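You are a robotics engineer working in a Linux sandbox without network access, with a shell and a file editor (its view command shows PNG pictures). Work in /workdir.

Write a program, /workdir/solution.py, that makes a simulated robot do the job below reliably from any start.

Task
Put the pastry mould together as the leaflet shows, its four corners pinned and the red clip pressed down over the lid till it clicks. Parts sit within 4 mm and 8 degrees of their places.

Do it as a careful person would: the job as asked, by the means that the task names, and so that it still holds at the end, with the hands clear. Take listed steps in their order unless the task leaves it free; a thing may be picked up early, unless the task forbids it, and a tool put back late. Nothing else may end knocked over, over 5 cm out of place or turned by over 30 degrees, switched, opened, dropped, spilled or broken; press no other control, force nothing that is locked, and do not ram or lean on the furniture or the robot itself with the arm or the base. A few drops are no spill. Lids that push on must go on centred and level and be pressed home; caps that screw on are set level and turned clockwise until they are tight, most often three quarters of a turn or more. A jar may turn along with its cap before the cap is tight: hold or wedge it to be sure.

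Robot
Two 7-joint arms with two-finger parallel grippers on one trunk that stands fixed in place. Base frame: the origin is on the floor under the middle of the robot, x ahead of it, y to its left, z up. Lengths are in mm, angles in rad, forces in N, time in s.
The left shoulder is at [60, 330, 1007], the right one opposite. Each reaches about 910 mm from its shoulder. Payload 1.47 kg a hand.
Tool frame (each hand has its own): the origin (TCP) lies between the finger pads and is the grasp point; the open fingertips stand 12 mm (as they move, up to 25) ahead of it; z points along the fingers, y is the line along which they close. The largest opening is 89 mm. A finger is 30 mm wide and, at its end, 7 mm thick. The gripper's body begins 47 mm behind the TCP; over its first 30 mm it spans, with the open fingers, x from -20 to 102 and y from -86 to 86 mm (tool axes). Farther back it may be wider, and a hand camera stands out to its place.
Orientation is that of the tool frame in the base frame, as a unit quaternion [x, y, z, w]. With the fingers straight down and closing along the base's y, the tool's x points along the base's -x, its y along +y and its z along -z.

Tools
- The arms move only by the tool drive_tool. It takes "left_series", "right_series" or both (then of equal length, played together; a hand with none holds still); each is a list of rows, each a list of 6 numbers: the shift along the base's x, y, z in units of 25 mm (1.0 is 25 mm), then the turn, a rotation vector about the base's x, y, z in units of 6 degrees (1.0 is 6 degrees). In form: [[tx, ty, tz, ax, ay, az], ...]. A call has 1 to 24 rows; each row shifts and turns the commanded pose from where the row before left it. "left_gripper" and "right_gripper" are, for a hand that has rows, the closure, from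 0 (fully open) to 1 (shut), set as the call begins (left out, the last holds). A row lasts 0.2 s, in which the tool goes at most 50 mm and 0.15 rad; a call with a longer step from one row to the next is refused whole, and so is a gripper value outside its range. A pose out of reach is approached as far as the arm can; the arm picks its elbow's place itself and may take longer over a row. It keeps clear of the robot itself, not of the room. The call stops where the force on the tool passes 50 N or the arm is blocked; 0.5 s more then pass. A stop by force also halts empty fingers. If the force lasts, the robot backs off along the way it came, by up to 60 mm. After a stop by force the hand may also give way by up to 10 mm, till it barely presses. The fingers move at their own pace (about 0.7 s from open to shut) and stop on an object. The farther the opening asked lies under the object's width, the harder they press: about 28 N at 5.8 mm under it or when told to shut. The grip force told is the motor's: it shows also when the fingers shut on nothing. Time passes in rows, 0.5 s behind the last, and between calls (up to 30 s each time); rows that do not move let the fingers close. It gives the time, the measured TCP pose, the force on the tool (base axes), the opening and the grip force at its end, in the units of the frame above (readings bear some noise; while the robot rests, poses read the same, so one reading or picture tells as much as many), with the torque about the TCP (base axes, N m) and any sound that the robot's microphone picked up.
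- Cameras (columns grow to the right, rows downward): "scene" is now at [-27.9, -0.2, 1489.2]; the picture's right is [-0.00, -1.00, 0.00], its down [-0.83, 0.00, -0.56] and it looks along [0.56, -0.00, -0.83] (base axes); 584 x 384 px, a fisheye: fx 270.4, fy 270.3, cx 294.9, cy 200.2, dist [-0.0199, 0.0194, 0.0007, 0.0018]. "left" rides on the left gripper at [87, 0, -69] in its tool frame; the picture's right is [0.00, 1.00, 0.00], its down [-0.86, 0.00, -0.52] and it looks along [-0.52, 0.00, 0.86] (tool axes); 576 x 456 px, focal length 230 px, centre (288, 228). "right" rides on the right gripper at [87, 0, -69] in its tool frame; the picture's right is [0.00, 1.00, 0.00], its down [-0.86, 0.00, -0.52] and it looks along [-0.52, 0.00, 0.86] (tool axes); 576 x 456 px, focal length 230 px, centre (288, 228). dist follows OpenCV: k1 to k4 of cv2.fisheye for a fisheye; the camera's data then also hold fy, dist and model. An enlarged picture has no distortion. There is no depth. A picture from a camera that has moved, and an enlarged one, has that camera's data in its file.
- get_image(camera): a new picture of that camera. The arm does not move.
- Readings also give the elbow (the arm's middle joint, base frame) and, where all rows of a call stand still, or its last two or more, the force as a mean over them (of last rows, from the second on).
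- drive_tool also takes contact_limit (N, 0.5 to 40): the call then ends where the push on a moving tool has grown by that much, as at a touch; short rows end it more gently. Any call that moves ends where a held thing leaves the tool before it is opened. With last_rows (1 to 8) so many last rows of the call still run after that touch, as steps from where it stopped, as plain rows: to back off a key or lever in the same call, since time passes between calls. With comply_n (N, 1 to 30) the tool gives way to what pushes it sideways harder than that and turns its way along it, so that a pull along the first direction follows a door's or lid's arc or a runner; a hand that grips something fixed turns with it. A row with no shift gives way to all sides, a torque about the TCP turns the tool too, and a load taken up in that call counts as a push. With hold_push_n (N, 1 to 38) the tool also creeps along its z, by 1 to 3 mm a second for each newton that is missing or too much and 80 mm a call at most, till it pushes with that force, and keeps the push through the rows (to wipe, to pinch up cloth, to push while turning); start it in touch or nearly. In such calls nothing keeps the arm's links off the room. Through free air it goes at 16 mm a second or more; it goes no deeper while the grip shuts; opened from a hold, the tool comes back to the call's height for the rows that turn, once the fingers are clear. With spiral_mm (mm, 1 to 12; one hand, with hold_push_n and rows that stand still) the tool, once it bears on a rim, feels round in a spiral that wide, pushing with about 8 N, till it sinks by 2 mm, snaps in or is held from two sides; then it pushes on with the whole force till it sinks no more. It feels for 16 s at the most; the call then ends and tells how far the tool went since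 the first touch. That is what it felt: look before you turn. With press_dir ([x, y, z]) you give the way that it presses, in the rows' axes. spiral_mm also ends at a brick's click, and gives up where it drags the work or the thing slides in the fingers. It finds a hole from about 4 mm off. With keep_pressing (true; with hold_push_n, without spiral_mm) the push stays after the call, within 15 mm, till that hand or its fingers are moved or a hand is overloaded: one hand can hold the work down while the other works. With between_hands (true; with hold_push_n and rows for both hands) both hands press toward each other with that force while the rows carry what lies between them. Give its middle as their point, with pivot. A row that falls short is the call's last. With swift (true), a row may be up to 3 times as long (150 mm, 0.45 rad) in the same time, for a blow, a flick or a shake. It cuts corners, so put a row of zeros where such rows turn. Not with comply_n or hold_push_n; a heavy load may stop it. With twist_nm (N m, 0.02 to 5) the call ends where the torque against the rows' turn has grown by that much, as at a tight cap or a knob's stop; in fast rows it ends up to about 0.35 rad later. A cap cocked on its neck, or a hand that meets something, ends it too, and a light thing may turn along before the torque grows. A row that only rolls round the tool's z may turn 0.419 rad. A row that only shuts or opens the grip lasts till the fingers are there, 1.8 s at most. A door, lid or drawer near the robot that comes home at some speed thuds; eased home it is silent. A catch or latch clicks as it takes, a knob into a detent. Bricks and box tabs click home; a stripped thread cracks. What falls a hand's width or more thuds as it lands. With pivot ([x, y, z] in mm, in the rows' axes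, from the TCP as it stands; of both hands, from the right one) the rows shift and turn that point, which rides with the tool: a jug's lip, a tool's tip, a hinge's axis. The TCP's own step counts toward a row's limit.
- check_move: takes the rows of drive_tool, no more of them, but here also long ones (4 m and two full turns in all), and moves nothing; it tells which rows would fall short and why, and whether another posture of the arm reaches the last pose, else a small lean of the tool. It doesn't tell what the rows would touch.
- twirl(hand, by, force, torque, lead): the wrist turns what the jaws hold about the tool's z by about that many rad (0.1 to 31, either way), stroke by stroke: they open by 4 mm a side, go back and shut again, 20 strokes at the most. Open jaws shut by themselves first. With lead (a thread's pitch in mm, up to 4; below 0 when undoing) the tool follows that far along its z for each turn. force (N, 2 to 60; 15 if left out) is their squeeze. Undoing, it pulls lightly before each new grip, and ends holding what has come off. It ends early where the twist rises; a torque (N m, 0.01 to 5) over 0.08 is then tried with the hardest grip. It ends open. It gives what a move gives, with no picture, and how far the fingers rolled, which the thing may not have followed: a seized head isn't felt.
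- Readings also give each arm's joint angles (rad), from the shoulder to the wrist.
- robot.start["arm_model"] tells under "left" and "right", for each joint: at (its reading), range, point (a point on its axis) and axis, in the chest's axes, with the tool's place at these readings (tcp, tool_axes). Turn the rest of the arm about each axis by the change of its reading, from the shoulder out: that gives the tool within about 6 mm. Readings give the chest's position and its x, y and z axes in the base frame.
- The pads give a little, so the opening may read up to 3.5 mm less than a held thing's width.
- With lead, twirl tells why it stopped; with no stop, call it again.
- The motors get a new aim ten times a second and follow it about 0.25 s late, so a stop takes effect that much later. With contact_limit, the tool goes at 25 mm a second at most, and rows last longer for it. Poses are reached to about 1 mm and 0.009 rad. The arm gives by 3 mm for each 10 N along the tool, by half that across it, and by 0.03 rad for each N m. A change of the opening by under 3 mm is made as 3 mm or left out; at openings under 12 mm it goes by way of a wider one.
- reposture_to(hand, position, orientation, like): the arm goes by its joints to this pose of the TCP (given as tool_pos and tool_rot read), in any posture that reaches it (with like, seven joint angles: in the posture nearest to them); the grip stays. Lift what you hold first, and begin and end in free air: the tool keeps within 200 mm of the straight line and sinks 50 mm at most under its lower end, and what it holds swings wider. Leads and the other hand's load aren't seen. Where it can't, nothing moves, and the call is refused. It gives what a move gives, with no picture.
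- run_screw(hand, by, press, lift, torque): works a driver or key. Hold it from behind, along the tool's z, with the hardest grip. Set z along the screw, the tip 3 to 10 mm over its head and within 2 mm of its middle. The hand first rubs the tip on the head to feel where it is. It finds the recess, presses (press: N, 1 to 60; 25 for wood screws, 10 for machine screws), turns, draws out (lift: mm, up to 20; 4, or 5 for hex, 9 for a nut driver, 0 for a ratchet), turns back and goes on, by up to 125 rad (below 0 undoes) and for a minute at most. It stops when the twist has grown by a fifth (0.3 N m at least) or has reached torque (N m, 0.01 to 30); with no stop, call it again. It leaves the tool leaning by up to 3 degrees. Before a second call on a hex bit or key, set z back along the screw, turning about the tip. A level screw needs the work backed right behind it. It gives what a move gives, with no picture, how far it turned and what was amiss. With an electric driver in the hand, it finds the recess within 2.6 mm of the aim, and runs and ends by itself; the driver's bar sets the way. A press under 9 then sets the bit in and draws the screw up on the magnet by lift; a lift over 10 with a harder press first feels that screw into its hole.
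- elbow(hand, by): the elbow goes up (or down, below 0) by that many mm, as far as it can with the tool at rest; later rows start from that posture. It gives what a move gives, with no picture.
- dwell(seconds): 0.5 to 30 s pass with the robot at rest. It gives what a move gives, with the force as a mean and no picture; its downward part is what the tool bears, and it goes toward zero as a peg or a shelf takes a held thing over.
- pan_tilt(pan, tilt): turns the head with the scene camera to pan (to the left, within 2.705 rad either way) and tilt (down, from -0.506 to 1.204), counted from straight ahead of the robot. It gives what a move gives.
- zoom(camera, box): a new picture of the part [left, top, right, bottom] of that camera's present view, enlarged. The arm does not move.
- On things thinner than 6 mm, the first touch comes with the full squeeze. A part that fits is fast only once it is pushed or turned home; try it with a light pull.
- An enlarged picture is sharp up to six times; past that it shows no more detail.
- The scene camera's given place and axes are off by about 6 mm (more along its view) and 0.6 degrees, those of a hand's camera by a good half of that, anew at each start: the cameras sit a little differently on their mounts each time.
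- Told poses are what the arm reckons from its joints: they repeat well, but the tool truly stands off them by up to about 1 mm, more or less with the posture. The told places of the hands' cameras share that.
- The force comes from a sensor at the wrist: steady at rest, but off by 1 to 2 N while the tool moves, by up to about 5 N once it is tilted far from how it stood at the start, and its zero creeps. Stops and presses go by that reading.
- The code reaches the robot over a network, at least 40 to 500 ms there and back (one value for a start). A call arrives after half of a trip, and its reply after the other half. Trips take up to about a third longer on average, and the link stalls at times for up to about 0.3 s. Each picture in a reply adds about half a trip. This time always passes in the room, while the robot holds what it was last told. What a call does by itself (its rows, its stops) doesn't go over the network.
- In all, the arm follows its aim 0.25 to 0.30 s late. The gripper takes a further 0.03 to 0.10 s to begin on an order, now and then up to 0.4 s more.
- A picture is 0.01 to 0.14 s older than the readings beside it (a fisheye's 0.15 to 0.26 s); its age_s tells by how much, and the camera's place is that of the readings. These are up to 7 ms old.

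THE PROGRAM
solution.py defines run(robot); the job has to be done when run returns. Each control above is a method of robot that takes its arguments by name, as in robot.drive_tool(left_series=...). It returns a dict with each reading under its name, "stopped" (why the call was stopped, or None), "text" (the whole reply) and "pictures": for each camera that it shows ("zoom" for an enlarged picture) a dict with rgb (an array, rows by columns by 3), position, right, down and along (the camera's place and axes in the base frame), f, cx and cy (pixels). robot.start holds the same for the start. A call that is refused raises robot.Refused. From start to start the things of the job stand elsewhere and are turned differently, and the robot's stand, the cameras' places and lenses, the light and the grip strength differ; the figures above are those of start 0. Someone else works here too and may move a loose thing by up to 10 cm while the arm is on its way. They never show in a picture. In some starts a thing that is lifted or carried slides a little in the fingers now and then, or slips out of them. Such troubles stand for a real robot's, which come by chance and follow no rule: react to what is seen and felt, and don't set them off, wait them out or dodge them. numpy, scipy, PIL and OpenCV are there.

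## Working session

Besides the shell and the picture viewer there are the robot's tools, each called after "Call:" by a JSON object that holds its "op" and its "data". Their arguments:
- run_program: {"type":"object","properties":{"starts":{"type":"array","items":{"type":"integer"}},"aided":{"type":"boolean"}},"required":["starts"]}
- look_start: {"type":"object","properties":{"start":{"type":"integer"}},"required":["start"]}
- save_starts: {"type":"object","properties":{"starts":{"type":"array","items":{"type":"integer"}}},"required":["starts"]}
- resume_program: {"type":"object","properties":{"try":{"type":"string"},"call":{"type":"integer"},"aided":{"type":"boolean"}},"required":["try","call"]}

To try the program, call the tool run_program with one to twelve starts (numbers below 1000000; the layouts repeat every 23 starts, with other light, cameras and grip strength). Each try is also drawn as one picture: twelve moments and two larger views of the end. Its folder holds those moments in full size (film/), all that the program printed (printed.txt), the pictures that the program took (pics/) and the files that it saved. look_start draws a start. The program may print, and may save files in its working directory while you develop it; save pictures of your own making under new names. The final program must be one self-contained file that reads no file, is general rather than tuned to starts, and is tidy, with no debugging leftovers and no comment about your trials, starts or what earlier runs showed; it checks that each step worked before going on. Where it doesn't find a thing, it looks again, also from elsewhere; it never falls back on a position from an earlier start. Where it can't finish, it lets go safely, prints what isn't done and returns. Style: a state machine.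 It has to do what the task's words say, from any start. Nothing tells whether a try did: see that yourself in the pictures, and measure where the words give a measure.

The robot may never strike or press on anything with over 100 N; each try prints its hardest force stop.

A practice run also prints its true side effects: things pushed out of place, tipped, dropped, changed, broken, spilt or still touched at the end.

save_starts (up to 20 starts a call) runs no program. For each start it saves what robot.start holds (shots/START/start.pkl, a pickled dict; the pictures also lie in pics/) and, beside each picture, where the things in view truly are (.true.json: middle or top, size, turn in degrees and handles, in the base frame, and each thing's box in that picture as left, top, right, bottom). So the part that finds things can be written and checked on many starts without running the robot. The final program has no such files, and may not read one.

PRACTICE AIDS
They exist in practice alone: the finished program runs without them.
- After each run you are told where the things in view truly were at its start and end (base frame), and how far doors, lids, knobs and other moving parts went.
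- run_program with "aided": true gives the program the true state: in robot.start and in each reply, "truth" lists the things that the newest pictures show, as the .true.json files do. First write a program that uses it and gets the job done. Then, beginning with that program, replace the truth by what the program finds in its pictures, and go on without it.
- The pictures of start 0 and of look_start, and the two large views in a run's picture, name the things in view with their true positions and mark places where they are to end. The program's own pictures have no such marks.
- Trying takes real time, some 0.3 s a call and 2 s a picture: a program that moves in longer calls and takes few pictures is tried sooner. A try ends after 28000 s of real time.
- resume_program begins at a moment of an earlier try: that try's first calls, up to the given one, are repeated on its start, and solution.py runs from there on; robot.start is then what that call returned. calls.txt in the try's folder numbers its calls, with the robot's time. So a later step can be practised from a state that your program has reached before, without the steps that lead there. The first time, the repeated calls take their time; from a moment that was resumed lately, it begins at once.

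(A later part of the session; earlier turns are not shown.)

```bash
cd /workdir && cat dev/src/50_robot.py
```

```text
# ---------------------------------------------------------------- the robot

HOVER, LIFT, RELEASE = 70, 45, 11


class Trouble(Exception):
    """Things are not as they were thought to be."""


def between(A, B, count):
    """Poses along the straight way from A to B, B included."""
    twist = rotvec(B[:3, :3] @ A[:3, :3].T)
    return [pose(A[:3, 3] + u * (B[:3, 3] - A[:3, 3]), spin(u * twist) @ A[:3, :3])
            for u in np.arange(1, count + 1) / count]


def backed(T, by):
    """The tool pose, drawn back along its fingers."""
    return T @ pose((0, 0, -by))


class Rig:
    """The robot, and what it knows of the things on the worktop."""

    def __init__(self, robot):
        self.robot, self.readings = robot, dict(robot.start)
        self.left, self.right = self.arms = Arm(self, "left", 1), Arm(self, "right", -1)
        self.head, self.lens = Mount(6, 0.6), robot.start["pictures"]["scene"]
        self.table, self.things = WORKTOP, [Thing(UNSEEN, pose((0, 0, WORKTOP)))]

    def call(self, control, **arguments):
        try:
            reply = getattr(self.robot, control)(**arguments)
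        except self.robot.Refused as refusal:
            raise Trouble(f"{control} was refused: {refusal}") from refusal
        self.readings.update(reply)
        for arm in self.arms:
            if arm.held:
                arm.held.T = arm.T @ arm.hold
        return reply

    def other(self, arm):
        return self.right if arm is self.left else self.left

    def face_worktop(self):
        self.call("pan_tilt", pan=0, tilt=0.9)
        self.lens = self.call("get_image", camera="scene")["pictures"]["scene"]

    def zoom(self, camera, mount, middle, half, size):
        half = np.minimum(half, np.array(size) / 2)
        middle = np.clip(middle, half, size - half)
        box_ = [float(v) for v in (*(middle - half), *(middle + half))]
        picture = self.call("zoom", camera=camera, box=box_)["pictures"]["zoom"]
        return View(picture, mount, [piece for arm in self.arms for piece in arm.body()])

    def glance(self, point, half=150):
        """An enlarged picture from the head, of what lies within half of the point."""
        lens = self.lens
        q = apply(inv(pose_of(lens)), point)
        angle = math.atan2(math.hypot(q[0], q[1]), q[2])
        bent = angle * np.polyval([*lens["dist"][::-1], 1], angle ** 2)
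        middle = np.array([lens["cx"], lens["cy"]]) + lens["f"] * bent * unit(q[:2])
        size = lens["rgb"].shape[1::-1]
        half = max(lens["f"] * half / np.linalg.norm(q), size[0] / 12)
        return self.zoom("scene", self.head, middle, np.array([half, half]), size)

    def leeway(self, tool, gap, things):
        """How much room the hand would have to spare among the things and over the worktop."""
        hand = hand_shape(round(gap))
        points = apply(tool, hand.skin)
        return (np.minimum(distances(points, things), points[:, 2] - self.table) - hand.margin).min()


class Arm:
    """One arm with its hand and camera. hold is the pose of the held thing in the tool frame."""

    def __init__(self, rig, side, sign):
        self.rig, self.side, self.sign = rig, side, sign
        start = rig.robot.start
        chest = pose(start["chest position"], np.array(start["chest axes"]).T)
        self.chain = Chain(start["arm_model"][side], chest)
        self.lens, self.mount = start["pictures"][side], Mount(3.5, 0.35)
        self.camera = inv(self.T) @ pose_of(self.lens)
        self.aim = self.T
        self.held = self.hold = self.width = None
        self.home = downward((250, sign * 640, 1050), 180 + sign * 20)

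    def read(self, name):
        return self.rig.readings[f"{self.side}_{name}"]

    @property
    def T(self):
        return pose(self.read("tool_pos"), Rotation.from_quat(self.read("tool_rot")).as_matrix())

    @property
    def q(self):
        return np.array(self.read("joint angles"))

    @property
    def gap(self):
        return self.read("finger_gap")

    def limbs(self, q):
        joints = self.chain.forward(q[None])[1][0]
        return [Thing(shape, frame(joints[a], (0.3, 1, 0.2), joints[b] - joints[a]))
                for shape, a, b in ((FOREARM, 3, 5), (UPPER_ARM, 1, 3))]

    def body(self):
        return [Thing(hand_shape(round(self.gap)), self.T)] + self.limbs(self.q)

    def look(self, point, half):
        """An enlarged picture from the hand, of what lies within half of the point."""
        lens, q = self.lens, apply(inv(self.T @ self.camera), point)
        size, scale = np.array(lens["rgb"].shape[1::-1]), lens["f"] / max(q[2], 20)
        middle = np.array([lens["cx"], lens["cy"]]) + scale * q[:2]
        return self.rig.zoom(self.side, self.mount, middle,
                             size * np.clip(scale * half / size[1], 1 / 12, 1 / 2), size)

    def move(self, control, goal, **arguments):
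        """Make one moving call. True if a touch ended it."""
        stopped = self.rig.call(control, **arguments)["stopped"]
        off, turned = apart(goal, self.T)
        loaded = np.linalg.norm(self.read("ft_force")) > 3
        self.aim = goal if not stopped and (loaded or off < 1.3 and turned < 0.6) else self.T
        if self.held and self.gap < self.width - max(1.3, 0.2 * self.width):
            name, self.held = self.held.shape.name, None
            raise Trouble(f"the {name} slipped out of the {self.side} hand")
        if stopped and "as much as was asked" not in stopped:
            raise Trouble(f"the {self.side} arm was stopped: {stopped}")
        return bool(stopped)

    def rows(self, goal, count, **options):
        """Go to the goal in so many equal rows. True if a touch ended them."""
        row = np.concatenate([(goal[:3, 3] - self.aim[:3, 3]) / 25,
                              rotvec(goal[:3, :3] @ self.aim[:3, :3].T) / (6 * DEG)]) / count
        return self.move("drive_tool", goal, **{f"{self.side}_series": [row.tolist()] * count}, **options)

    def drive(self, goal, step=40.0, limit=None):
        """Go straight to the goal, or till the push has grown by limit. True after such a touch."""
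        options = {"contact_limit": limit} if limit else {}
        for _ in range(2):
            off, turned = apart(goal, self.aim)
            count = max(1, math.ceil(max(off / step, turned / min(7, 1.5 * step))))
            way = between(self.aim, goal, count)
            for first in range(0, count, 24):
                if self.rows(way[first:first + 24][-1], len(way[first:first + 24]), **options):
                    return True
            if apart(goal, self.T)[0] < 5:
                return False
        raise Trouble(f"the {self.side} arm does not get to where it should")

    def trim(self, goal, point):
        """Take up what the point, which rides with the tool, is left beside its place at the goal."""
        for _ in range(2):
            error = (apply(goal, point) - apply(self.T, point)) * (1, 1, 0)
            if np.linalg.norm(error) > 0.45:
                self.aim = shifted(goal, -error)
                self.rows(goal, 1)

    def feel(self, goal, slow=8.0, limit=5.0):
        """Go to the goal, the last stretch slowly. True if a touch came first."""
        way = goal[:3, 3] - self.aim[:3, 3]
        if np.linalg.norm(way) > slow + 3 and self.drive(shifted(goal, -slow * unit(way)), 5, limit):
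            return True
        return self.drive(goal, 1.5, limit)

    def push_down(self, force):
        """Press down with this force for a moment. True if that made something click."""
        self.rows(self.aim, 8, hold_push_n=force, press_dir=[0, 0, -1])
        self.aim = self.T
        return any(sound in self.rig.readings["text"] for sound in ("click", "snap"))

    def open(self, gap):
        self.held = None
        if abs(gap - self.gap) > 1.5:
            closure = float(np.clip(1 - gap / FULL_GAP, 0, 1))
            self.rows(self.aim, 2, **{f"{self.side}_gripper": closure})

    def seize(self, thing, grip):
        """Shut on the thing; a wrong opening means that it is not what was caught."""
        self.open(0)
        if not max(1.3, grip.width - 4.5) < self.gap < grip.width + 2.5:
            self.open(self.gap + RELEASE)
            raise Trouble(f"the {self.side} hand did not close rightly on the {thing.shape.name}")
        self.held, self.hold, self.width = thing, inv(grip.T), self.gap
        thing.T = self.T @ self.hold

    def draw_back(self):
        options = [backed(self.aim, HOVER), shifted(self.aim, HOVER * Z), backed(self.aim, 30)]
        for T, room in zip(options, self.chain.postures(options)[1]):
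            if room >= 0:
                self.drive(T, 12)
                return

    def let_go(self):
        self.open(self.width + RELEASE)
        self.draw_back()

    def obstacles(self):
        return [thing for thing in self.rig.things if thing is not self.held] + self.rig.other(self).body()

    def extent(self):
        """Points on the hand and its load, in the tool frame, and their margins."""
        hand = hand_shape(round(self.gap))
        load = apply(self.hold, self.held.shape.skin[::3]) if self.held else np.zeros((0, 3))
        return np.concatenate([hand.skin, load]), np.concatenate([hand.margin, np.zeros(len(load))])

    def leeway(self, tools, floor=0):
        """The least room to spare, for the hand and its load, at each of the tool poses."""
        things, (skin, margin) = self.obstacles(), self.extent()
        ways = (apply(tool, skin) for tool in tools)
        return np.array([(np.minimum(distances(points, things), points[:, 2] - self.rig.table - floor)
                          - margin).min() for points in ways])

    def straight_is_clear(self, A, B):
        """Whether the straight way is in reach and nowhere much tighter than at its ends."""
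        off, turned = apart(A, B)
        way = [A] + between(A, B, math.ceil(max(off / 20, turned / 8, 1)))
        q, room = self.chain.postures(way)
        if room[1:].min() < 0 or np.abs(np.diff(q, axis=0)).max() > 0.6:
            return False
        spare = self.leeway(way)
        return spare.min() >= min(spare[0], spare[-1], 12) - 1

    def overhead(self, tool, height):
        """A pose over this one, drawn in if need be, with hand and load that high over the worktop."""
        rise = max(0, self.rig.table + height - apply(tool, self.extent()[0])[:, 2].min())
        inward = unit((self.chain.shoulder - tool[:3, 3]) * (1, 1, 0))
        options = [shifted(tool, rise * (Z + k * inward)) for k in (0, 0.25, 0.5, 0.8, -0.3)]
        q, room = self.chain.postures(options)
        return next(((T, posture) for T, posture, r in zip(options, q, room) if r > 0.01), (None, None))

    def swing(self, goal, q):
        self.move("reposture_to", goal, hand=self.side, position=goal[:3, 3].tolist(), like=q.tolist(),
                  orientation=Rotation.from_matrix(goal[:3, :3]).as_quat().tolist())
        if apart(goal, self.T)[0] > 8:
            raise Trouble(f"the {self.side} arm does not get to where it should")

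    def swing_is_clear(self, start, end):
        count = math.ceil(np.abs(end - start).max() / 0.1) + 2
        spare = self.leeway(self.chain.forward(np.linspace(start, end, count))[0], 70)
        return spare.min() >= max(8, min(spare[0], spare[-1], 28) - 3)

    def travel(self, goal):
        """Go to the goal: straight if that is near and clear, else over the top of everything."""
        off, turned = apart(self.aim, goal)
        if off < 130 and turned < 30 and self.straight_is_clear(self.aim, goal):
            self.drive(goal)
            return
        middle = downward((380, self.sign * 300, self.rig.table + 340), 180)
        for detour, height in itertools.product(([], [middle]), (105, 150, 190, 240, 300)):
            (up, first), (over, last) = self.overhead(self.aim, height), self.overhead(goal, height)
            if up is None or over is None:
                continue
            postures = [first, *(self.chain.postures([T])[0][0] for T in detour), last]
            if (all(self.swing_is_clear(a, b) for a, b in zip(postures, postures[1:]))
                    and self.straight_is_clear(self.aim, up) and self.straight_is_clear(over, goal)):
                if apart(up, self.aim)[0] > 1:
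                    self.drive(up)
                for T, q in zip([*detour, over], postures[1:]):
                    self.swing(T, q)
                if apart(over, goal)[0] > 0.01:
                    self.drive(goal)
                return
        raise Trouble(f"the {self.side} arm finds no clear way")

    def park(self):
        if apart(self.T, self.home)[0] > 30:
            self.travel(self.home)

    def viewpoint(self, point, distance, yaw, slant):
        """A tool pose from which the camera sees the point, toward yaw and slant degrees off plumb."""
        inward = unit((self.chain.shoulder - point) * (1, 1, 0))
        options = []
        for pull, swerve in itertools.product((0, 0.2, 0.4, 0.6), (0, 25, -25, 50, -50)):
            heading = turn(Z, yaw + swerve)
            way = unit(apply(heading, (math.sin(slant * DEG), 0, -math.cos(slant * DEG))) - pull * inward)
            tool = frame((0, 0, 0), heading[:3, 1], way) @ turn(Y, 13)
            options.append(shifted(tool, point - distance * way - apply(tool, self.camera[:3, 3])))
        room = self.chain.postures(options)[1]
        return next((T for T, r in zip(options, room) if r > 0.08 and self.leeway([T])[0] > 20), None)

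    def inspect(self, point, half, yaws, distance=260, slant=20):
        """Pictures of the point from each of these sides that the arm can get to."""
        views = []
        for yaw in yaws:
            tool = self.viewpoint(np.array(point, float), distance, yaw, slant)
            if tool is not None:
                self.travel(tool)
                views.append(self.look(point, half))
        return views
```

```bash
cd /workdir && cat dev/src/60_plan.py
```

```text
# ---------------------------------------------------------------- grips and plans

class Grip:
    """A way to hold a part.

    T is the tool's pose in the part's frame once it holds. pick is the pose in which it shuts:
    with a skew, the part turns into line as the fingers close. With feel, the fingertips find
    their depth by touch.
    """

    def __init__(self, tip, closing, approach, width, cost, skew=0, feel=False, spare=(22, 12, 7)):
        at_tip = frame(tip, closing, approach)
        self.T = backed(at_tip, tip_ahead(width))
        pivot = 0 if feel else 10
        self.pick = backed(backed(at_tip, pivot) @ turn(X, skew), tip_ahead(width) - pivot)
        self.width, self.skew, self.feel = width, skew, feel
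        self.cost = cost + (abs(skew) / 10) ** 1.3 * 1.5
        self.gaps = [min(width + more, FULL_GAP) for more in spare]


def pinches(corner, closing, down, width, tilts=(0,), skews=(0,), cost=0.0, **options):
    """Grips along down, tilted about the closing line so that no fingertip passes the corner."""
    closing, down = np.array(closing, float), np.array(down, float)
    return [Grip(np.array(corner) - down * 15 * abs(math.sin(tilt * DEG)), sign * closing,
                 spin(closing * tilt * DEG) @ down, width, cost + abs(tilt) / 15, skew, **options)
            for tilt in tilts for skew in skews for sign in (-1, 1)]


def round_grips(width, rows):
    """Grips on a round part: tilt from its axis, then height and depth of a pad's leading corner."""
    grips = []
    for tilt, height, depth in rows:
        approach = spin(-Y * tilt * DEG) @ -Z
        tip = np.array([depth, 0, height]) - 15 * unit(np.cross(approach, Y)) * np.sign(90 - tilt)
        grips += [Grip(tip, sign * Y, approach, width, tilt / 12, spare=(20, 12, 7)) for sign in (-1, 1)]
    return grips


def wall_grips(shape, offsets):
    """A standing wall is taken by its top edge, a lying one by the flange of its foot or by a knuckle."""
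    grips = []
    for x in offsets:
        grips += pinches((x, 0, 45), Y, -Z, 3, (0, 15, -15, 30, -30), (0, 10, -10, 20, -20), abs(x) / 30)
        for side in (-1, 1):
            grips += pinches((x, side * 2.2, 1.5), Z, -side * Y, 3, skews=(0, 10, -10, 18, -18, 26, -26),
                             cost=4 + abs(x) / 20, feel=True, spare=(12,))
    for (x, y, z), side, depth in itertools.product(HOLES[shape], (-1, 1), (3.7, 1.5)):
        grips += pinches((x + np.sign(x) * 9.3, y - side * depth, z), Z, -side * Y, 17.2,
                         (0, np.sign(x) * side * 4.5 * depth), (0, 10, -10), 8 + abs(x) / 20 - depth / 2,
                         spare=(14, 9))
    return grips


GRIPS = {
    SOLE: [grip for x in (0, 15, -15) for grip in
           pinches((x, 0, 7.5), Y, -Z, 53, (0, 7, -7), cost=abs(x) / 8, feel=True, spare=(13,))],
    LONG: wall_grips(LONG, (0, 25, -25, 50, -50)),
    SHORT: wall_grips(SHORT, (0, 8, -8)) + [
        grip for side in (-1, 1) for depth in (3.5, 2) for grip in
        pinches((0, -side * depth, 22), X, -side * Y, 66, (0, 15, -15, 30, -30), cost=5 - depth / 2,
                spare=(16, 10))],
    PIN: round_grips(11, [(0, 62, 15), (15, 67, 12), (45, 72, 4.3)])
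    + pinches((-2.2, 0, 27), Y, -X, 4, cost=5, feel=True, spare=(16, 10))
    + pinches((-3.8, 0, 68), Y, -X, 10.7, cost=3, spare=(16, 10, 6)),
    LID: pinches((0, 0, 11), Y, -Z, 10.8, (0, 12, -12, 24, -24))
    + pinches((0, 0, 10.5), X, -Z, 63.4, (0, 12, -12, 22, -22), cost=1, spare=(16, 10))
    + pinches((0, 0, 5.3), Y, Z, 61.4, (0, 15, -15), cost=4, spare=(14, 9)),
    CLIP: pinches((0, 0, 92), Y, -Z, 27.6, (0, 12, -12))
    + pinches((0, 0, 92), X, -Z, 14, (0, 12, -12), cost=2)
    + [grip for side in (-1, 1) for end in (-1, 1) for grip in
       pinches((side * 4, end * 51, 35), Y, side * X, 3, (0, 20, -20), cost=4)],
    CHIMNEY: round_grips(26.5, [(0, 21, 15), (18, 28, 12), (42, 35.5, 10.5), (50, 38, 10.5)])
    + pinches((0, 0, 11), Y, Z, 14.6, (0, 20, -20), cost=3) + pinches((6, 0, -4.5), Y, X, 14.6, cost=3)
    + pinches((8, 0, 21), Y, X, 26.5, (0, 20, -20), cost=3, spare=(20, 12, 7))
    + pinches((8, 0, 18), Z, X, 36, cost=5, spare=(16, 9)),
}


def symmetries(shape):
    return [turn(Z, a) for a in range(0, 360, shape.symmetry or 15)]


def strain(arm, tools):
    """What each row of tool poses costs the arm; infinite where it cannot pass through them."""
    tools = np.array(tools)
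    q, room = arm.chain.postures(tools.reshape(-1, 4, 4))
    q, room = q.reshape(*tools.shape[:2], 7), room.reshape(tools.shape[:2]).min(1)
    smooth = np.abs(q - q[:, :1]).max((1, 2)) < 1.0
    return np.where((room > 0.025) & smooth, 8 * np.maximum(0, 0.3 - room), np.inf)


def lean_of(tool):
    return 180 - tilt_of(tool)


class Pick:
    """How an arm is to take a part that lies as T says."""

    def __init__(self, arm, grip, symmetry, cost):
        self.arm, self.grip, self.symmetry, self.cost = arm, grip, symmetry, cost
        self.gap = grip.gaps[0]

    def tool(self, part):
        return part.T @ self.symmetry @ self.grip.pick


class Planner:
    """Finds grips, places and meetings that are in reach and clear of everything."""

    def __init__(self, rig):
        self.rig = rig

    def fits(self, tool, gap, part, things, spare, depths=(0, 12, 30, HOVER)):
        """Whether the open hand can come in along its fingers to this pose at the part."""
        firm = [thing for thing in things if thing.shape in BASES or thing is part]
        loose = [thing for thing in things if thing not in firm]
        hand = hand_shape(round(gap))
        for depth in depths:
            points = apply(backed(tool, depth), hand.skin)
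            if ((distances(points, loose) - hand.margin).min() < spare
                    or self.rig.leeway(backed(tool, depth), gap, firm) < 0):
                return False
        return True

    def opening(self, pick, part, spare):
        """The widest of the grip's openings with which the part can be taken, or None."""
        grip, tool, things = pick.grip, pick.tool(part), self.rig.things
        others = [thing for thing in things if thing is not part]
        if self.rig.leeway(tool, grip.width, others) < 0:
            return None
        if grip.skew:
            points = apply(tool @ inv(grip.T), part.shape.skin)
            bases = [thing for thing in others if thing.shape in BASES]
            if min(distances(points, bases).min(), points[:, 2].min() - self.rig.table) < -3:
                return None
        if grip.feel:
            tool = backed(tool, 3.5)
        return next((gap for gap in grip.gaps if self.fits(tool, gap, part, things, spare)), None)

    def picks(self, part):
        """The ways in which an arm can reach the part, the cheapest first."""
        picks = [Pick(arm, grip, symmetry, grip.cost) for arm in self.rig.arms
                 for grip in GRIPS[part.shape] for symmetry in symmetries(part.shape)
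                 if np.linalg.norm(part.centre - arm.chain.shoulder) < 920]
        picks = [pick for pick in picks if lean_of(pick.tool(part)) < 53]
        for arm in self.rig.arms:
            own = [pick for pick in picks if pick.arm is arm]
            tools = [pick.tool(part) for pick in own]
            rows = [(T, backed(T, HOVER), shifted(T, LIFT * Z)) for T in tools]
            for pick, tool, cost in zip(own, tools, strain(arm, rows) if own else ()):
                pick.cost += cost + lean_of(tool) / 30 + 0.4 * abs(tool[0, 0])
        return sorted((pick for pick in picks if pick.cost < np.inf), key=lambda pick: pick.cost)

    def place(self, arm, part, hold, width, goals, rise=60):
        """The cheapest (cost, pose) among the goals at which the arm can set the part down, or None."""
        poses = [goal @ symmetry for goal in goals for symmetry in symmetries(part.shape)]
        tools = [T @ inv(hold) for T in poses]
        keep = [k for k, tool in enumerate(tools) if lean_of(tool) < 53]
        if not keep:
            return None
        costs = strain(arm, [(tools[k], shifted(tools[k], rise * Z), backed(tools[k], HOVER)) for k in keep])
        costs += [lean_of(tools[k]) / 15 + abs(tools[k][0, 0]) + max(0, -tools[k][0, 0]) for k in keep]
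        others = [thing for thing in self.rig.things if thing is not part]
        for spare in (3, 0.5):
            for index in np.argsort(costs)[:np.isfinite(costs).sum()][:40]:
                tool = tools[keep[index]]
                if (self.rig.leeway(tool, width, others) > -0.5
                        and self.fits(tool, min(width + RELEASE, FULL_GAP), None, others, spare, (0, 15))):
                    return costs[index], poses[keep[index]]
        return None

    def meeting(self, giver, part, hold, width, goals):
        """Where the part can pass to the other hand for its goal: (giver's tool pose, taker's grip)."""
        taker, options = self.rig.other(giver), []
        if part.shape is SOLE:
            return None
        giving = [Thing(hand_shape(round(width + RELEASE)), inv(hold))]
        leaving = [Thing(giving[0].shape, backed(inv(hold), 25))]
        for grip in sorted(GRIPS[part.shape], key=lambda grip: grip.cost):
            if grip.skew or grip.feel or len(options) >= 4:
                continue
            hand = hand_shape(round(grip.gaps[0]))
            apart_by = min(distances(apply(backed(grip.T, depth), hand.skin), giving + leaving).min()
                           for depth in (0, 25, 50))
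            if apart_by > 7 and self.place(taker, part, inv(grip.T), grip.width, goals):
                options.append((grip, grip.cost + 3 * max(0, 1 - apart_by / 35)))
        trials = []
        for (grip, cost), yaw, tip, y in itertools.product(options, range(0, 360, 30), (0, 20, -20),
                                                           (0, 90, -90)):
            one, two = inv(hold)[:3, 2], grip.T[:3, 2]
            down = unit(one + two + 0.1 * np.cross(one, grip.T[:3, 1]))
            T = downward((430, y, self.rig.table + 250), yaw) @ turn(X, tip) @ inv(
                frame(part.shape.centre, one - two, down))
            if giver.sign * (T[:3, :3] @ (two - one))[1] > 0.3 * np.linalg.norm(two - one):
                trials.append((T @ inv(hold), T @ grip.T, grip, cost + abs(tip) / 20 + abs(y) / 200))
        if not trials:
            return None
        costs = (strain(giver, [(T, backed(T, HOVER)) for T, _, _, _ in trials])
                 + strain(taker, [(T, backed(T, HOVER)) for _, T, _, _ in trials])
                 + [cost for _, _, _, cost in trials])
        others = [thing for thing in self.rig.things if thing is not part]
        for index in np.argsort(costs)[:np.isfinite(costs).sum()]:
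            give, take, grip, _ = trials[index]
            limbs = [arm.limbs(arm.chain.postures([T])[0][0]) for arm, T in ((giver, give), (taker, take))]
            points = np.concatenate([limb.skin for limb in limbs[0]])
            if (distances(points, limbs[1], 80).min() > 60
                    and min(self.rig.leeway(T, FULL_GAP, others) for T in (give, take)) > 25):
                return give, grip
        return None

    def pick(self, part, onward):
        """The cheapest way to take the part after which onward(pick) gives a cost, or None."""
        picks, known, best = self.picks(part), {}, None
        for spare, penalty in ((4, 0), (1.2, 3)):
            for pick in picks:
                if best and pick.cost + penalty >= best[0] - 0.5:
                    break
                key = (pick.arm.side, pick.grip.T.tobytes())
                if known.get(key, 0) is None:
                    continue
                gap = self.opening(pick, part, spare)
                if gap is None:
                    continue
                if key not in known:
                    known[key] = onward(pick)
                if known[key] is not None:
                    cost = pick.cost + penalty + known[key] + (pick.grip.gaps[0] - gap) / 8
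                    if not best or cost < best[0]:
                        best = cost, pick, gap
        if not best:
            return None
        best[1].gap = best[2]
        return best[1]
```

```bash
cd /workdir && sed -n 1,330p dev/src/70_job.py
```

```text
# ---------------------------------------------------------------- the mould

SEATED = np.array([0.8, 0.8, 0.3, 0.4 * DEG, 0.4 * DEG, 0.5 * DEG])
MOST_SHIFT, MOST_TURN = 3.4, 6


class Place:
    """A part's place in the mould.

    seat is its pose on the sole, and stations are the stops on the way in, as shifts from the seat.
    Lower than gate over the seat, it has found its way. It rests on the places in needs.
    """

    def __init__(self, shape, seat, stations, gate, needs=()):
        self.shape, self.seat, self.stations, self.gate, self.needs = shape, seat, stations, gate, needs
        self.part, self.attempts = None, 0

    def goal(self, sole):
        """Where the part belongs; a round one goes through the holes as they truly stand."""
        T = sole.T @ self.seat
        if self.shape.symmetry or not all(need.part for need in self.needs):
            return T
        holes = [min(apply(need.part.T, HOLES[need.shape]), key=lambda hole: np.linalg.norm(hole - T[:3, 3]))
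                 for need in self.needs]
        slope = (holes[0] - holes[-1])[:2] / max(holes[0][2] - holes[-1][2], 1)
        axis = np.array([*(slope / max(1, np.linalg.norm(slope) / 0.055)), 1])
        return frame(holes[0] + axis * (T[2, 3] - holes[0][2]), T[:3, 1], axis)

    def misfit(self, part, sole):
        """The part's shift (in the seat's axes) and turn in degrees from where it belongs."""
        off = inv(self.goal(sole)) @ part.T
        shift = apply(off, part.shape.centre) - part.shape.centre
        if not part.shape.symmetry:
            return shift, tilt_of(off)
        return shift, min(apart(off, symmetry)[1] for symmetry in symmetries(part.shape))

    def holds(self, part, sole):
        if part.shape is not self.shape:
            return False
        shift, angle = self.misfit(part, sole)
        return angle < MOST_TURN and np.linalg.norm(shift * (1, 1, 0.7)) < MOST_SHIFT

    def track(self, part, sole, views, others, heights=(0,)):
        """Find the part in or near this place. Gives how well the pictures bear it out."""
        if part.shape.symmetry:
            part.T = squared(part, self.seat, sole.T[2, 3])
        else:
            part.T = self.goal(sole)
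        shifts, turns = np.arange(-5, 6), np.arange(-5, 5.1, 1) if part.shape.symmetry else [0]
        return refit(views, part, grid(part.T, Z, turns, shifts, shifts, heights), others, SEATED)


def leaflet_steps(sole):
    """The places in the leaflet's order; of those alike, the far ones first."""
    def far_first(places):
        return sorted(places, key=lambda place: -place.goal(sole)[0, 3])

    longs = [Place(LONG, turn(Z, a) @ pose((0, 35, FLOOR)), [(0, 0, 55), (0, 0, 9)], 2.1) for a in (0, 180)]
    shorts = [Place(SHORT, turn(Z, a) @ pose((0, 90, FLOOR)), [(0, 4, 100), (0, 4, 9), (0, 0.3, 7)], 2.1)
              for a in (90, 270)]
    pins = []
    for short, x in itertools.product(shorts, (-41.5, 41.5)):
        seat = short.seat @ pose((x, 6.5, 10))
        long = longs[0] if seat[1, 3] > 0 else longs[1]
        pins.append(Place(PIN, seat, [(0, 0, 85), (0, 0, 60)], 14, (short, long)))
    lid = Place(LID, pose((0, 0, FLOOR + WALL_HEIGHT - 6.3)), [(0, 0, 60), (0, 0, 26)], 3.2, longs + shorts)
    clip = Place(CLIP, pose((0, 0, FLOOR)), [(0, 0, 110), (0, 0, 10)], 3.6, [lid])
    chimneys = [Place(CHIMNEY, lid.seat @ pose((x, 0, -5)), [(0, 0, 55), (0, 0, 20)], 6, [lid])
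                for x in (-60, 60)]
    return far_first(longs) + shorts + far_first(pins) + [lid, clip] + chimneys


# ---------------------------------------------------------------- the job

PARTS = {SOLE: 1, LID_BOARD: 1, WALL_BOARD: 1, LID: 1, CLIP: 1, LONG: 2, SHORT: 2, PIN: 4, CHIMNEY: 2}
WHOLE_TOP = (230, -520), (930, 700)
MOST_ATTEMPTS, MOST_SURVEYS, MOST_TROUBLES = 8, 7, 25
NUDGES = (0, 0), (0, 0), (0.9, 0), (-0.9, 0), (0, 0.9), (0, -0.9)


class Job:
    """The state machine: each state does its work, checks it and returns the next state."""

    def __init__(self, robot):
        self.rig = Rig(robot)
        self.planner = Planner(self.rig)
        self.worktop, self.places, self.doubted = None, [], []
        self.place = self.part = self.pick = self.arm = None
        self.goals = self.goal = self.meeting = self.sole_way = None
        self.is_aside = self.clicked = False
        self.surveys = self.troubles = self.preparations = 0

    def run(self):
        state = self.begin
        while state:
            try:
                state = state()
            except Trouble as trouble:
                print(f"Looking again: {trouble}.")
                self.troubles += 1
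                state = self.recover if self.troubles < MOST_TROUBLES else self.give_up

    # -- what is known

    def all_of(self, shape):
        return [thing for thing in self.rig.things if thing.shape is shape]

    def without(self, thing):
        return [other for other in self.rig.things if other is not thing]

    @property
    def sole(self):
        return self.all_of(SOLE)[0]

    @property
    def seated(self):
        return [place.part for place in self.places if place.part]

    @property
    def loose(self):
        return [thing for thing in self.rig.things if thing.shape in TIPS and thing not in self.seated]

    @property
    def riders(self):
        """The loose things that lie on the sole or in the mould, the highest first."""
        level = self.sole.T[2, 3] + 3
        return sorted((thing for thing in self.loose
                       if distances(thing.skin * (1, 1, 0) + level * Z, [self.sole]).min() < 1),
                      key=lambda thing: -thing.centre[2])

    def confirm(self, thing, views):
        """Fit the thing to new pictures where it was last seen. False if they do not show it there."""
        others = self.without(thing)
        worth, fitted = polish(views, thing.shape, [thing.T], others)
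        if worth < enough(thing.shape):
            return False
        settle(views, fitted, others, self.rig.table)
        thing.T = fitted.T if thing.shape.symmetry else levelled(fitted.T, thing.T)
        return True

    def is_gone(self, thing, views, share=0.6):
        """Whether the pictures show the thing's place well, but not the thing."""
        return (agreement(views, thing, self.rig.things)[1] > 60
                and best_fit(views, thing.shape, [thing.T], self.without(thing))[0][0]
                < share * enough(thing.shape))

    def watch_mould(self, views, held=None, spread=None):
        """Fit the mould, and a part held over it, to new pictures. Gives the parts that seem amiss."""
        sole, places = self.sole, [place for place in self.places if place.part]
        for place in places:
            place.track(place.part, sole, views, self.without(place.part))
        things, spreads = [sole] + self.seated, [None] + [SEATED] * len(places)
        if held:
            things, spreads = things + [held], spreads + [spread]
        fit(views, things, (2, 1.5, 1.2, 1.2), spreads, wobble=True)
        if self.is_gone(sole, views):
            return [sole]
        return [place.part for place in places
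                if not place.holds(place.part, sole) or self.is_gone(place.part, views, 0.85)]

    def gauge(self, arm, views, over_mould=False):
        """Measure how the hand holds its part. Over the mould, gives the parts that seem amiss."""
        part = arm.held
        spread = np.kron(np.eye(2), arm.T[:3, :3]) * (1.5, 0.6, 1.2, 0.5 * DEG, 1.5 * DEG, 0.5 * DEG)
        pad, others = arm.T @ pose((0, 0, tip_ahead(arm.gap) - 8)), self.without(part)
        near = grid(pad, Y, np.arange(-6, 6.1, 0.75), np.arange(-6, 7), [0], np.arange(-4, 7))
        far = grid(pad, Y, np.arange(-45, 45.1, 1.5), np.arange(-12, 13, 1.5), [0], np.arange(-3, 17, 1.5))
        if refit(views, part, np.concatenate([near, far]), others, spread) < 0.6 * enough(part.shape):
            raise Trouble(f"the {part.shape.name} is not seen in the hand")
        amiss = self.watch_mould(views, part, spread) if over_mould else []
        arm.hold = inv(arm.T) @ part.T
        return amiss

    def take_stock(self, views, low, high):
        """Bring the list of things up to date within this part of the worktop."""
        rig, relief = self.rig, Relief(views, self.rig.table, low, high)
        on_sole = [inv(self.sole.T) @ part.T for part in self.seated]
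        for shape, count in PARTS.items():
            for thing in self.all_of(shape):
                inside = ((thing.centre[:2] > low) & (thing.centre[:2] < high)).all()
                if (inside and thing not in self.seated and not self.confirm(thing, views)
                        and (shape not in BASES or self.is_gone(thing, views, 1))):
                    if shape is SOLE and self.places:
                        self.follow_sole(find(relief, SOLE, 1, self.all_of(LEAFLET), rests(SOLE)), on_sole)
                    else:
                        rig.things.remove(thing)
            if shape is SOLE and self.places:
                self.unseat(self.watch_mould(views))
        for table, (shape, count) in itertools.product((TIPS, FALLEN), PARTS.items()):
            hints = [place.goal(self.sole) for place in self.places if place.shape is shape and not place.part]
            if len(self.all_of(shape)) < count and (table is TIPS or shape in table):
                rig.things += find(relief, shape, count - len(self.all_of(shape)), rig.things,
                                   rests(shape, table), hints)
        for place, part in itertools.product(self.places, self.loose):
            if not place.part and place.holds(part, self.sole) and (part.shape is not CLIP or self.clicked):
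                place.part = part

    def follow_sole(self, found, on_sole):
        """The sole was moved, with what stood on it."""
        for T in (sole.T for sole in found):
            self.sole.T = T if T[:3, 0] @ self.sole.T[:3, 0] > 0 else T @ turn(Z, 180)
            for part, relative in zip(self.seated, on_sole):
                part.T = self.sole.T @ relative

    def unseat(self, parts):
        for place in self.places:
            if place.part in parts:
                place.part = None

    def free_spots(self, part, rest, clear):
        """Poses on the bare worktop for the part, the roomy ones that both arms reach first."""
        rig, worktop, others = self.rig, self.worktop, self.without(part)
        if part.shape is not SOLE and not self.places:
            others += [Thing(SOLE, T) for T in self.sites()]
        spots = np.array(list(itertools.product(range(300, 661, 10), range(-360, 461, 20), [rig.table])))
        outline = apply(rest, part.shape.skin)
        points = spots[:, None] + outline[np.unique(np.rint(outline[:, :2] / 12), axis=0, return_index=True)[1]]
        inset = worktop.inset(points).min(1)
        room = np.minimum(*(worktop.clearance(points, [thing for thing in others if (thing.shape in BASES[1:]) == low])
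                            .min(1) + 25 * low for low in (False, True)))
        far = [np.linalg.norm((points - arm.chain.shoulder)[..., :2], axis=2).max(1) for arm in rig.arms]
        cost = (np.maximum(0, np.maximum(*far) - 620) / (25 if part.shape is SOLE else 120)
                + np.maximum(0, np.minimum(*far) - 560) / 40
                + np.maximum(0, 130 - inset) / 45 + np.maximum(0, 70 - room) / 15)
        return [pose(spots[k]) @ rest for k in np.argsort(cost) if inset[k] > 22 and room[k] > clear]

    def sites(self):
        """Where the sole is best laid: crosswise, and where both arms reach all of it."""
        return [min((T @ symmetry for symmetry in symmetries(SOLE)), key=lambda T: apart(T, self.sole.T)[1])
                for T in self.free_spots(self.sole, turn(Z, 90), 30)[:1]]

    def aside(self, part, tip):
        """Poses in which the part, tipped by so many degrees, may be put down for a new grip."""
        span = (part.shape.symmetry or 45) if tip == 0 else 360
        return [T for yaw in range(0, span, 45)
                for T in self.free_spots(part, turn(Z, yaw) @ resting(part.shape, tip), 40)[:50:25]]

    # -- looking

    def begin(self):
        for arm in self.rig.arms:
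            arm.open(FULL_GAP)
            arm.park()
        self.rig.face_worktop()
        return self.survey

    def survey(self):
        """Look over the whole worktop, from other sides each time."""
        rig, swerve = self.rig, (0, 30, -30, 15)[self.surveys % 4]
        self.surveys += 1
        if self.surveys > MOST_SURVEYS:
            return self.give_up
        for arm in rig.arms:
            arm.park()
        views = [rig.glance((570, y + swerve, rig.table), 290) for y in (430, 80, -270)]
        for arm, lines in ((rig.left, (560, 380, 200)), (rig.right, (-300, -50))):
            arm.open(FULL_GAP)
            for y, yaw in zip(lines, (110, 250, 110)):
                views += arm.inspect((490, y + swerve, rig.table), 240, [yaw + swerve], 420, 0)
            for y in lines[::-1]:
                views += arm.inspect((760, y + swerve, rig.table), 240, [180 + swerve], 430, -12)
            arm.park()
        if self.worktop is None and not self.first_sight(views):
            return self.survey
        self.take_stock(views, *WHOLE_TOP)
        return self.choose

    def first_sight(self, views):
        """Line the cameras up on the sole and the boards, and find the worktop's edges and the leaflet."""
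        rig = self.rig
        for mount in (rig.head, rig.left.mount, rig.right.mount):
            mount.balance([view for view in views if view.mount is mount], rig.table)
        relief = Relief(views, rig.table, *WHOLE_TOP)
        bases = [Thing(shape, T) for shape, count in ((SOLE, 1), (WALL_BOARD, 2))
                 for _, T in relief.search(shape, np.eye(4), count)]
        fit(views, bases, (16, 14, 12, 8, 6, 4, 3), [FLAT] * 3, calibrate=True)
        for board in bases[1:]:
            board.T = best_fit(views, WALL_BOARD, [board.T, board.T @ turn(Z, 90)], [])[0][1].T
        fit(views, bases, (4, 3, 2, 2, 1.5, 1.5), [FLAT] * 3, calibrate=True)
        if min(merit(views, base) for base in bases) < 0.25:
            return False

        def fittings(T):
            (plain, few), (fitted, many) = (agreement(views, Thing(shape, T)) for shape in BASES[1:])
            return (fitted * many - plain * few) / (many - few + 1)

        lid_board = Thing(LID_BOARD, max((board.T @ turn(Z, a) for board in bases[1:] for a in (0, 180)),
                                         key=fittings))
        wall_board = max(bases[1:], key=lambda board: np.linalg.norm(board.centre - lid_board.centre))
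        back = Relief(views, rig.table, lid_board.centre[:2] + (135, -300), lid_board.centre[:2] + (330, 300))
        self.worktop = Worktop(relief)
        rig.things = [bases[0], lid_board, wall_board, find_leaflet(back)]
        return True

    def seek(self):
        """Look closely round the place where the part was last; if anything is missing, everywhere."""
        rig, point = self.rig, np.array([*self.part.centre[:2], self.rig.table + 20])
        arm = min(rig.arms, key=lambda arm: np.linalg.norm(point - arm.chain.shoulder))
        for each in rig.arms:
            each.park()
        views = [rig.glance(point, 240)] + [rig.glance(sole.centre + 50 * Z) for sole in self.all_of(SOLE)]
        arm.open(FULL_GAP)
        views += arm.inspect(point, 190, np.array([100, 180, 260]) + 17 * (self.troubles % 3 - 1), 340, 14)
        self.take_stock(views, point[:2] - 190, point[:2] + 190)
        return self.survey if len(rig.things) <= sum(PARTS.values()) else self.choose

    def calibrate(self):
        """Line all three cameras up on the sole where it now lies."""
        rig, sole, views = self.rig, self.sole, []
        for arm in (self.arm, rig.other(self.arm)):
            arm.open(FULL_GAP)
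            for yaw, distance, slant in ((90, 170, 30), (180, 330, 10), (270, 170, 30), (arm.sign * 40, 260, 20)):
                views += arm.inspect(sole.centre, 140, [yaw], distance, slant)
            arm.park()
        views += [rig.glance(sole.centre)] + [rig.glance((570, y, rig.table), 290) for y in (430, -270)]
        bases = [thing for thing in rig.things if thing.shape in BASES]
        for base in bases:
            base.T = squared(base, np.eye(4), rig.table)
        fit(views, bases, (8, 6, 4, 3, 2, 2, 1.5, 1.5, 1.5), [FLAT] * len(bases), self.loose, True, True)
        if merit(views, sole, rig.things) < enough(SOLE):
            raise Trouble("the sole is not where it was put")
        self.places = leaflet_steps(sole)
        return self.choose

    def mould_views(self):
        half = self.part.shape.radius + 30
        return [self.arm.look(self.part.centre - 0.3 * half * Z, half), self.rig.glance(self.sole.centre + 50 * Z)]

    # -- deciding
```

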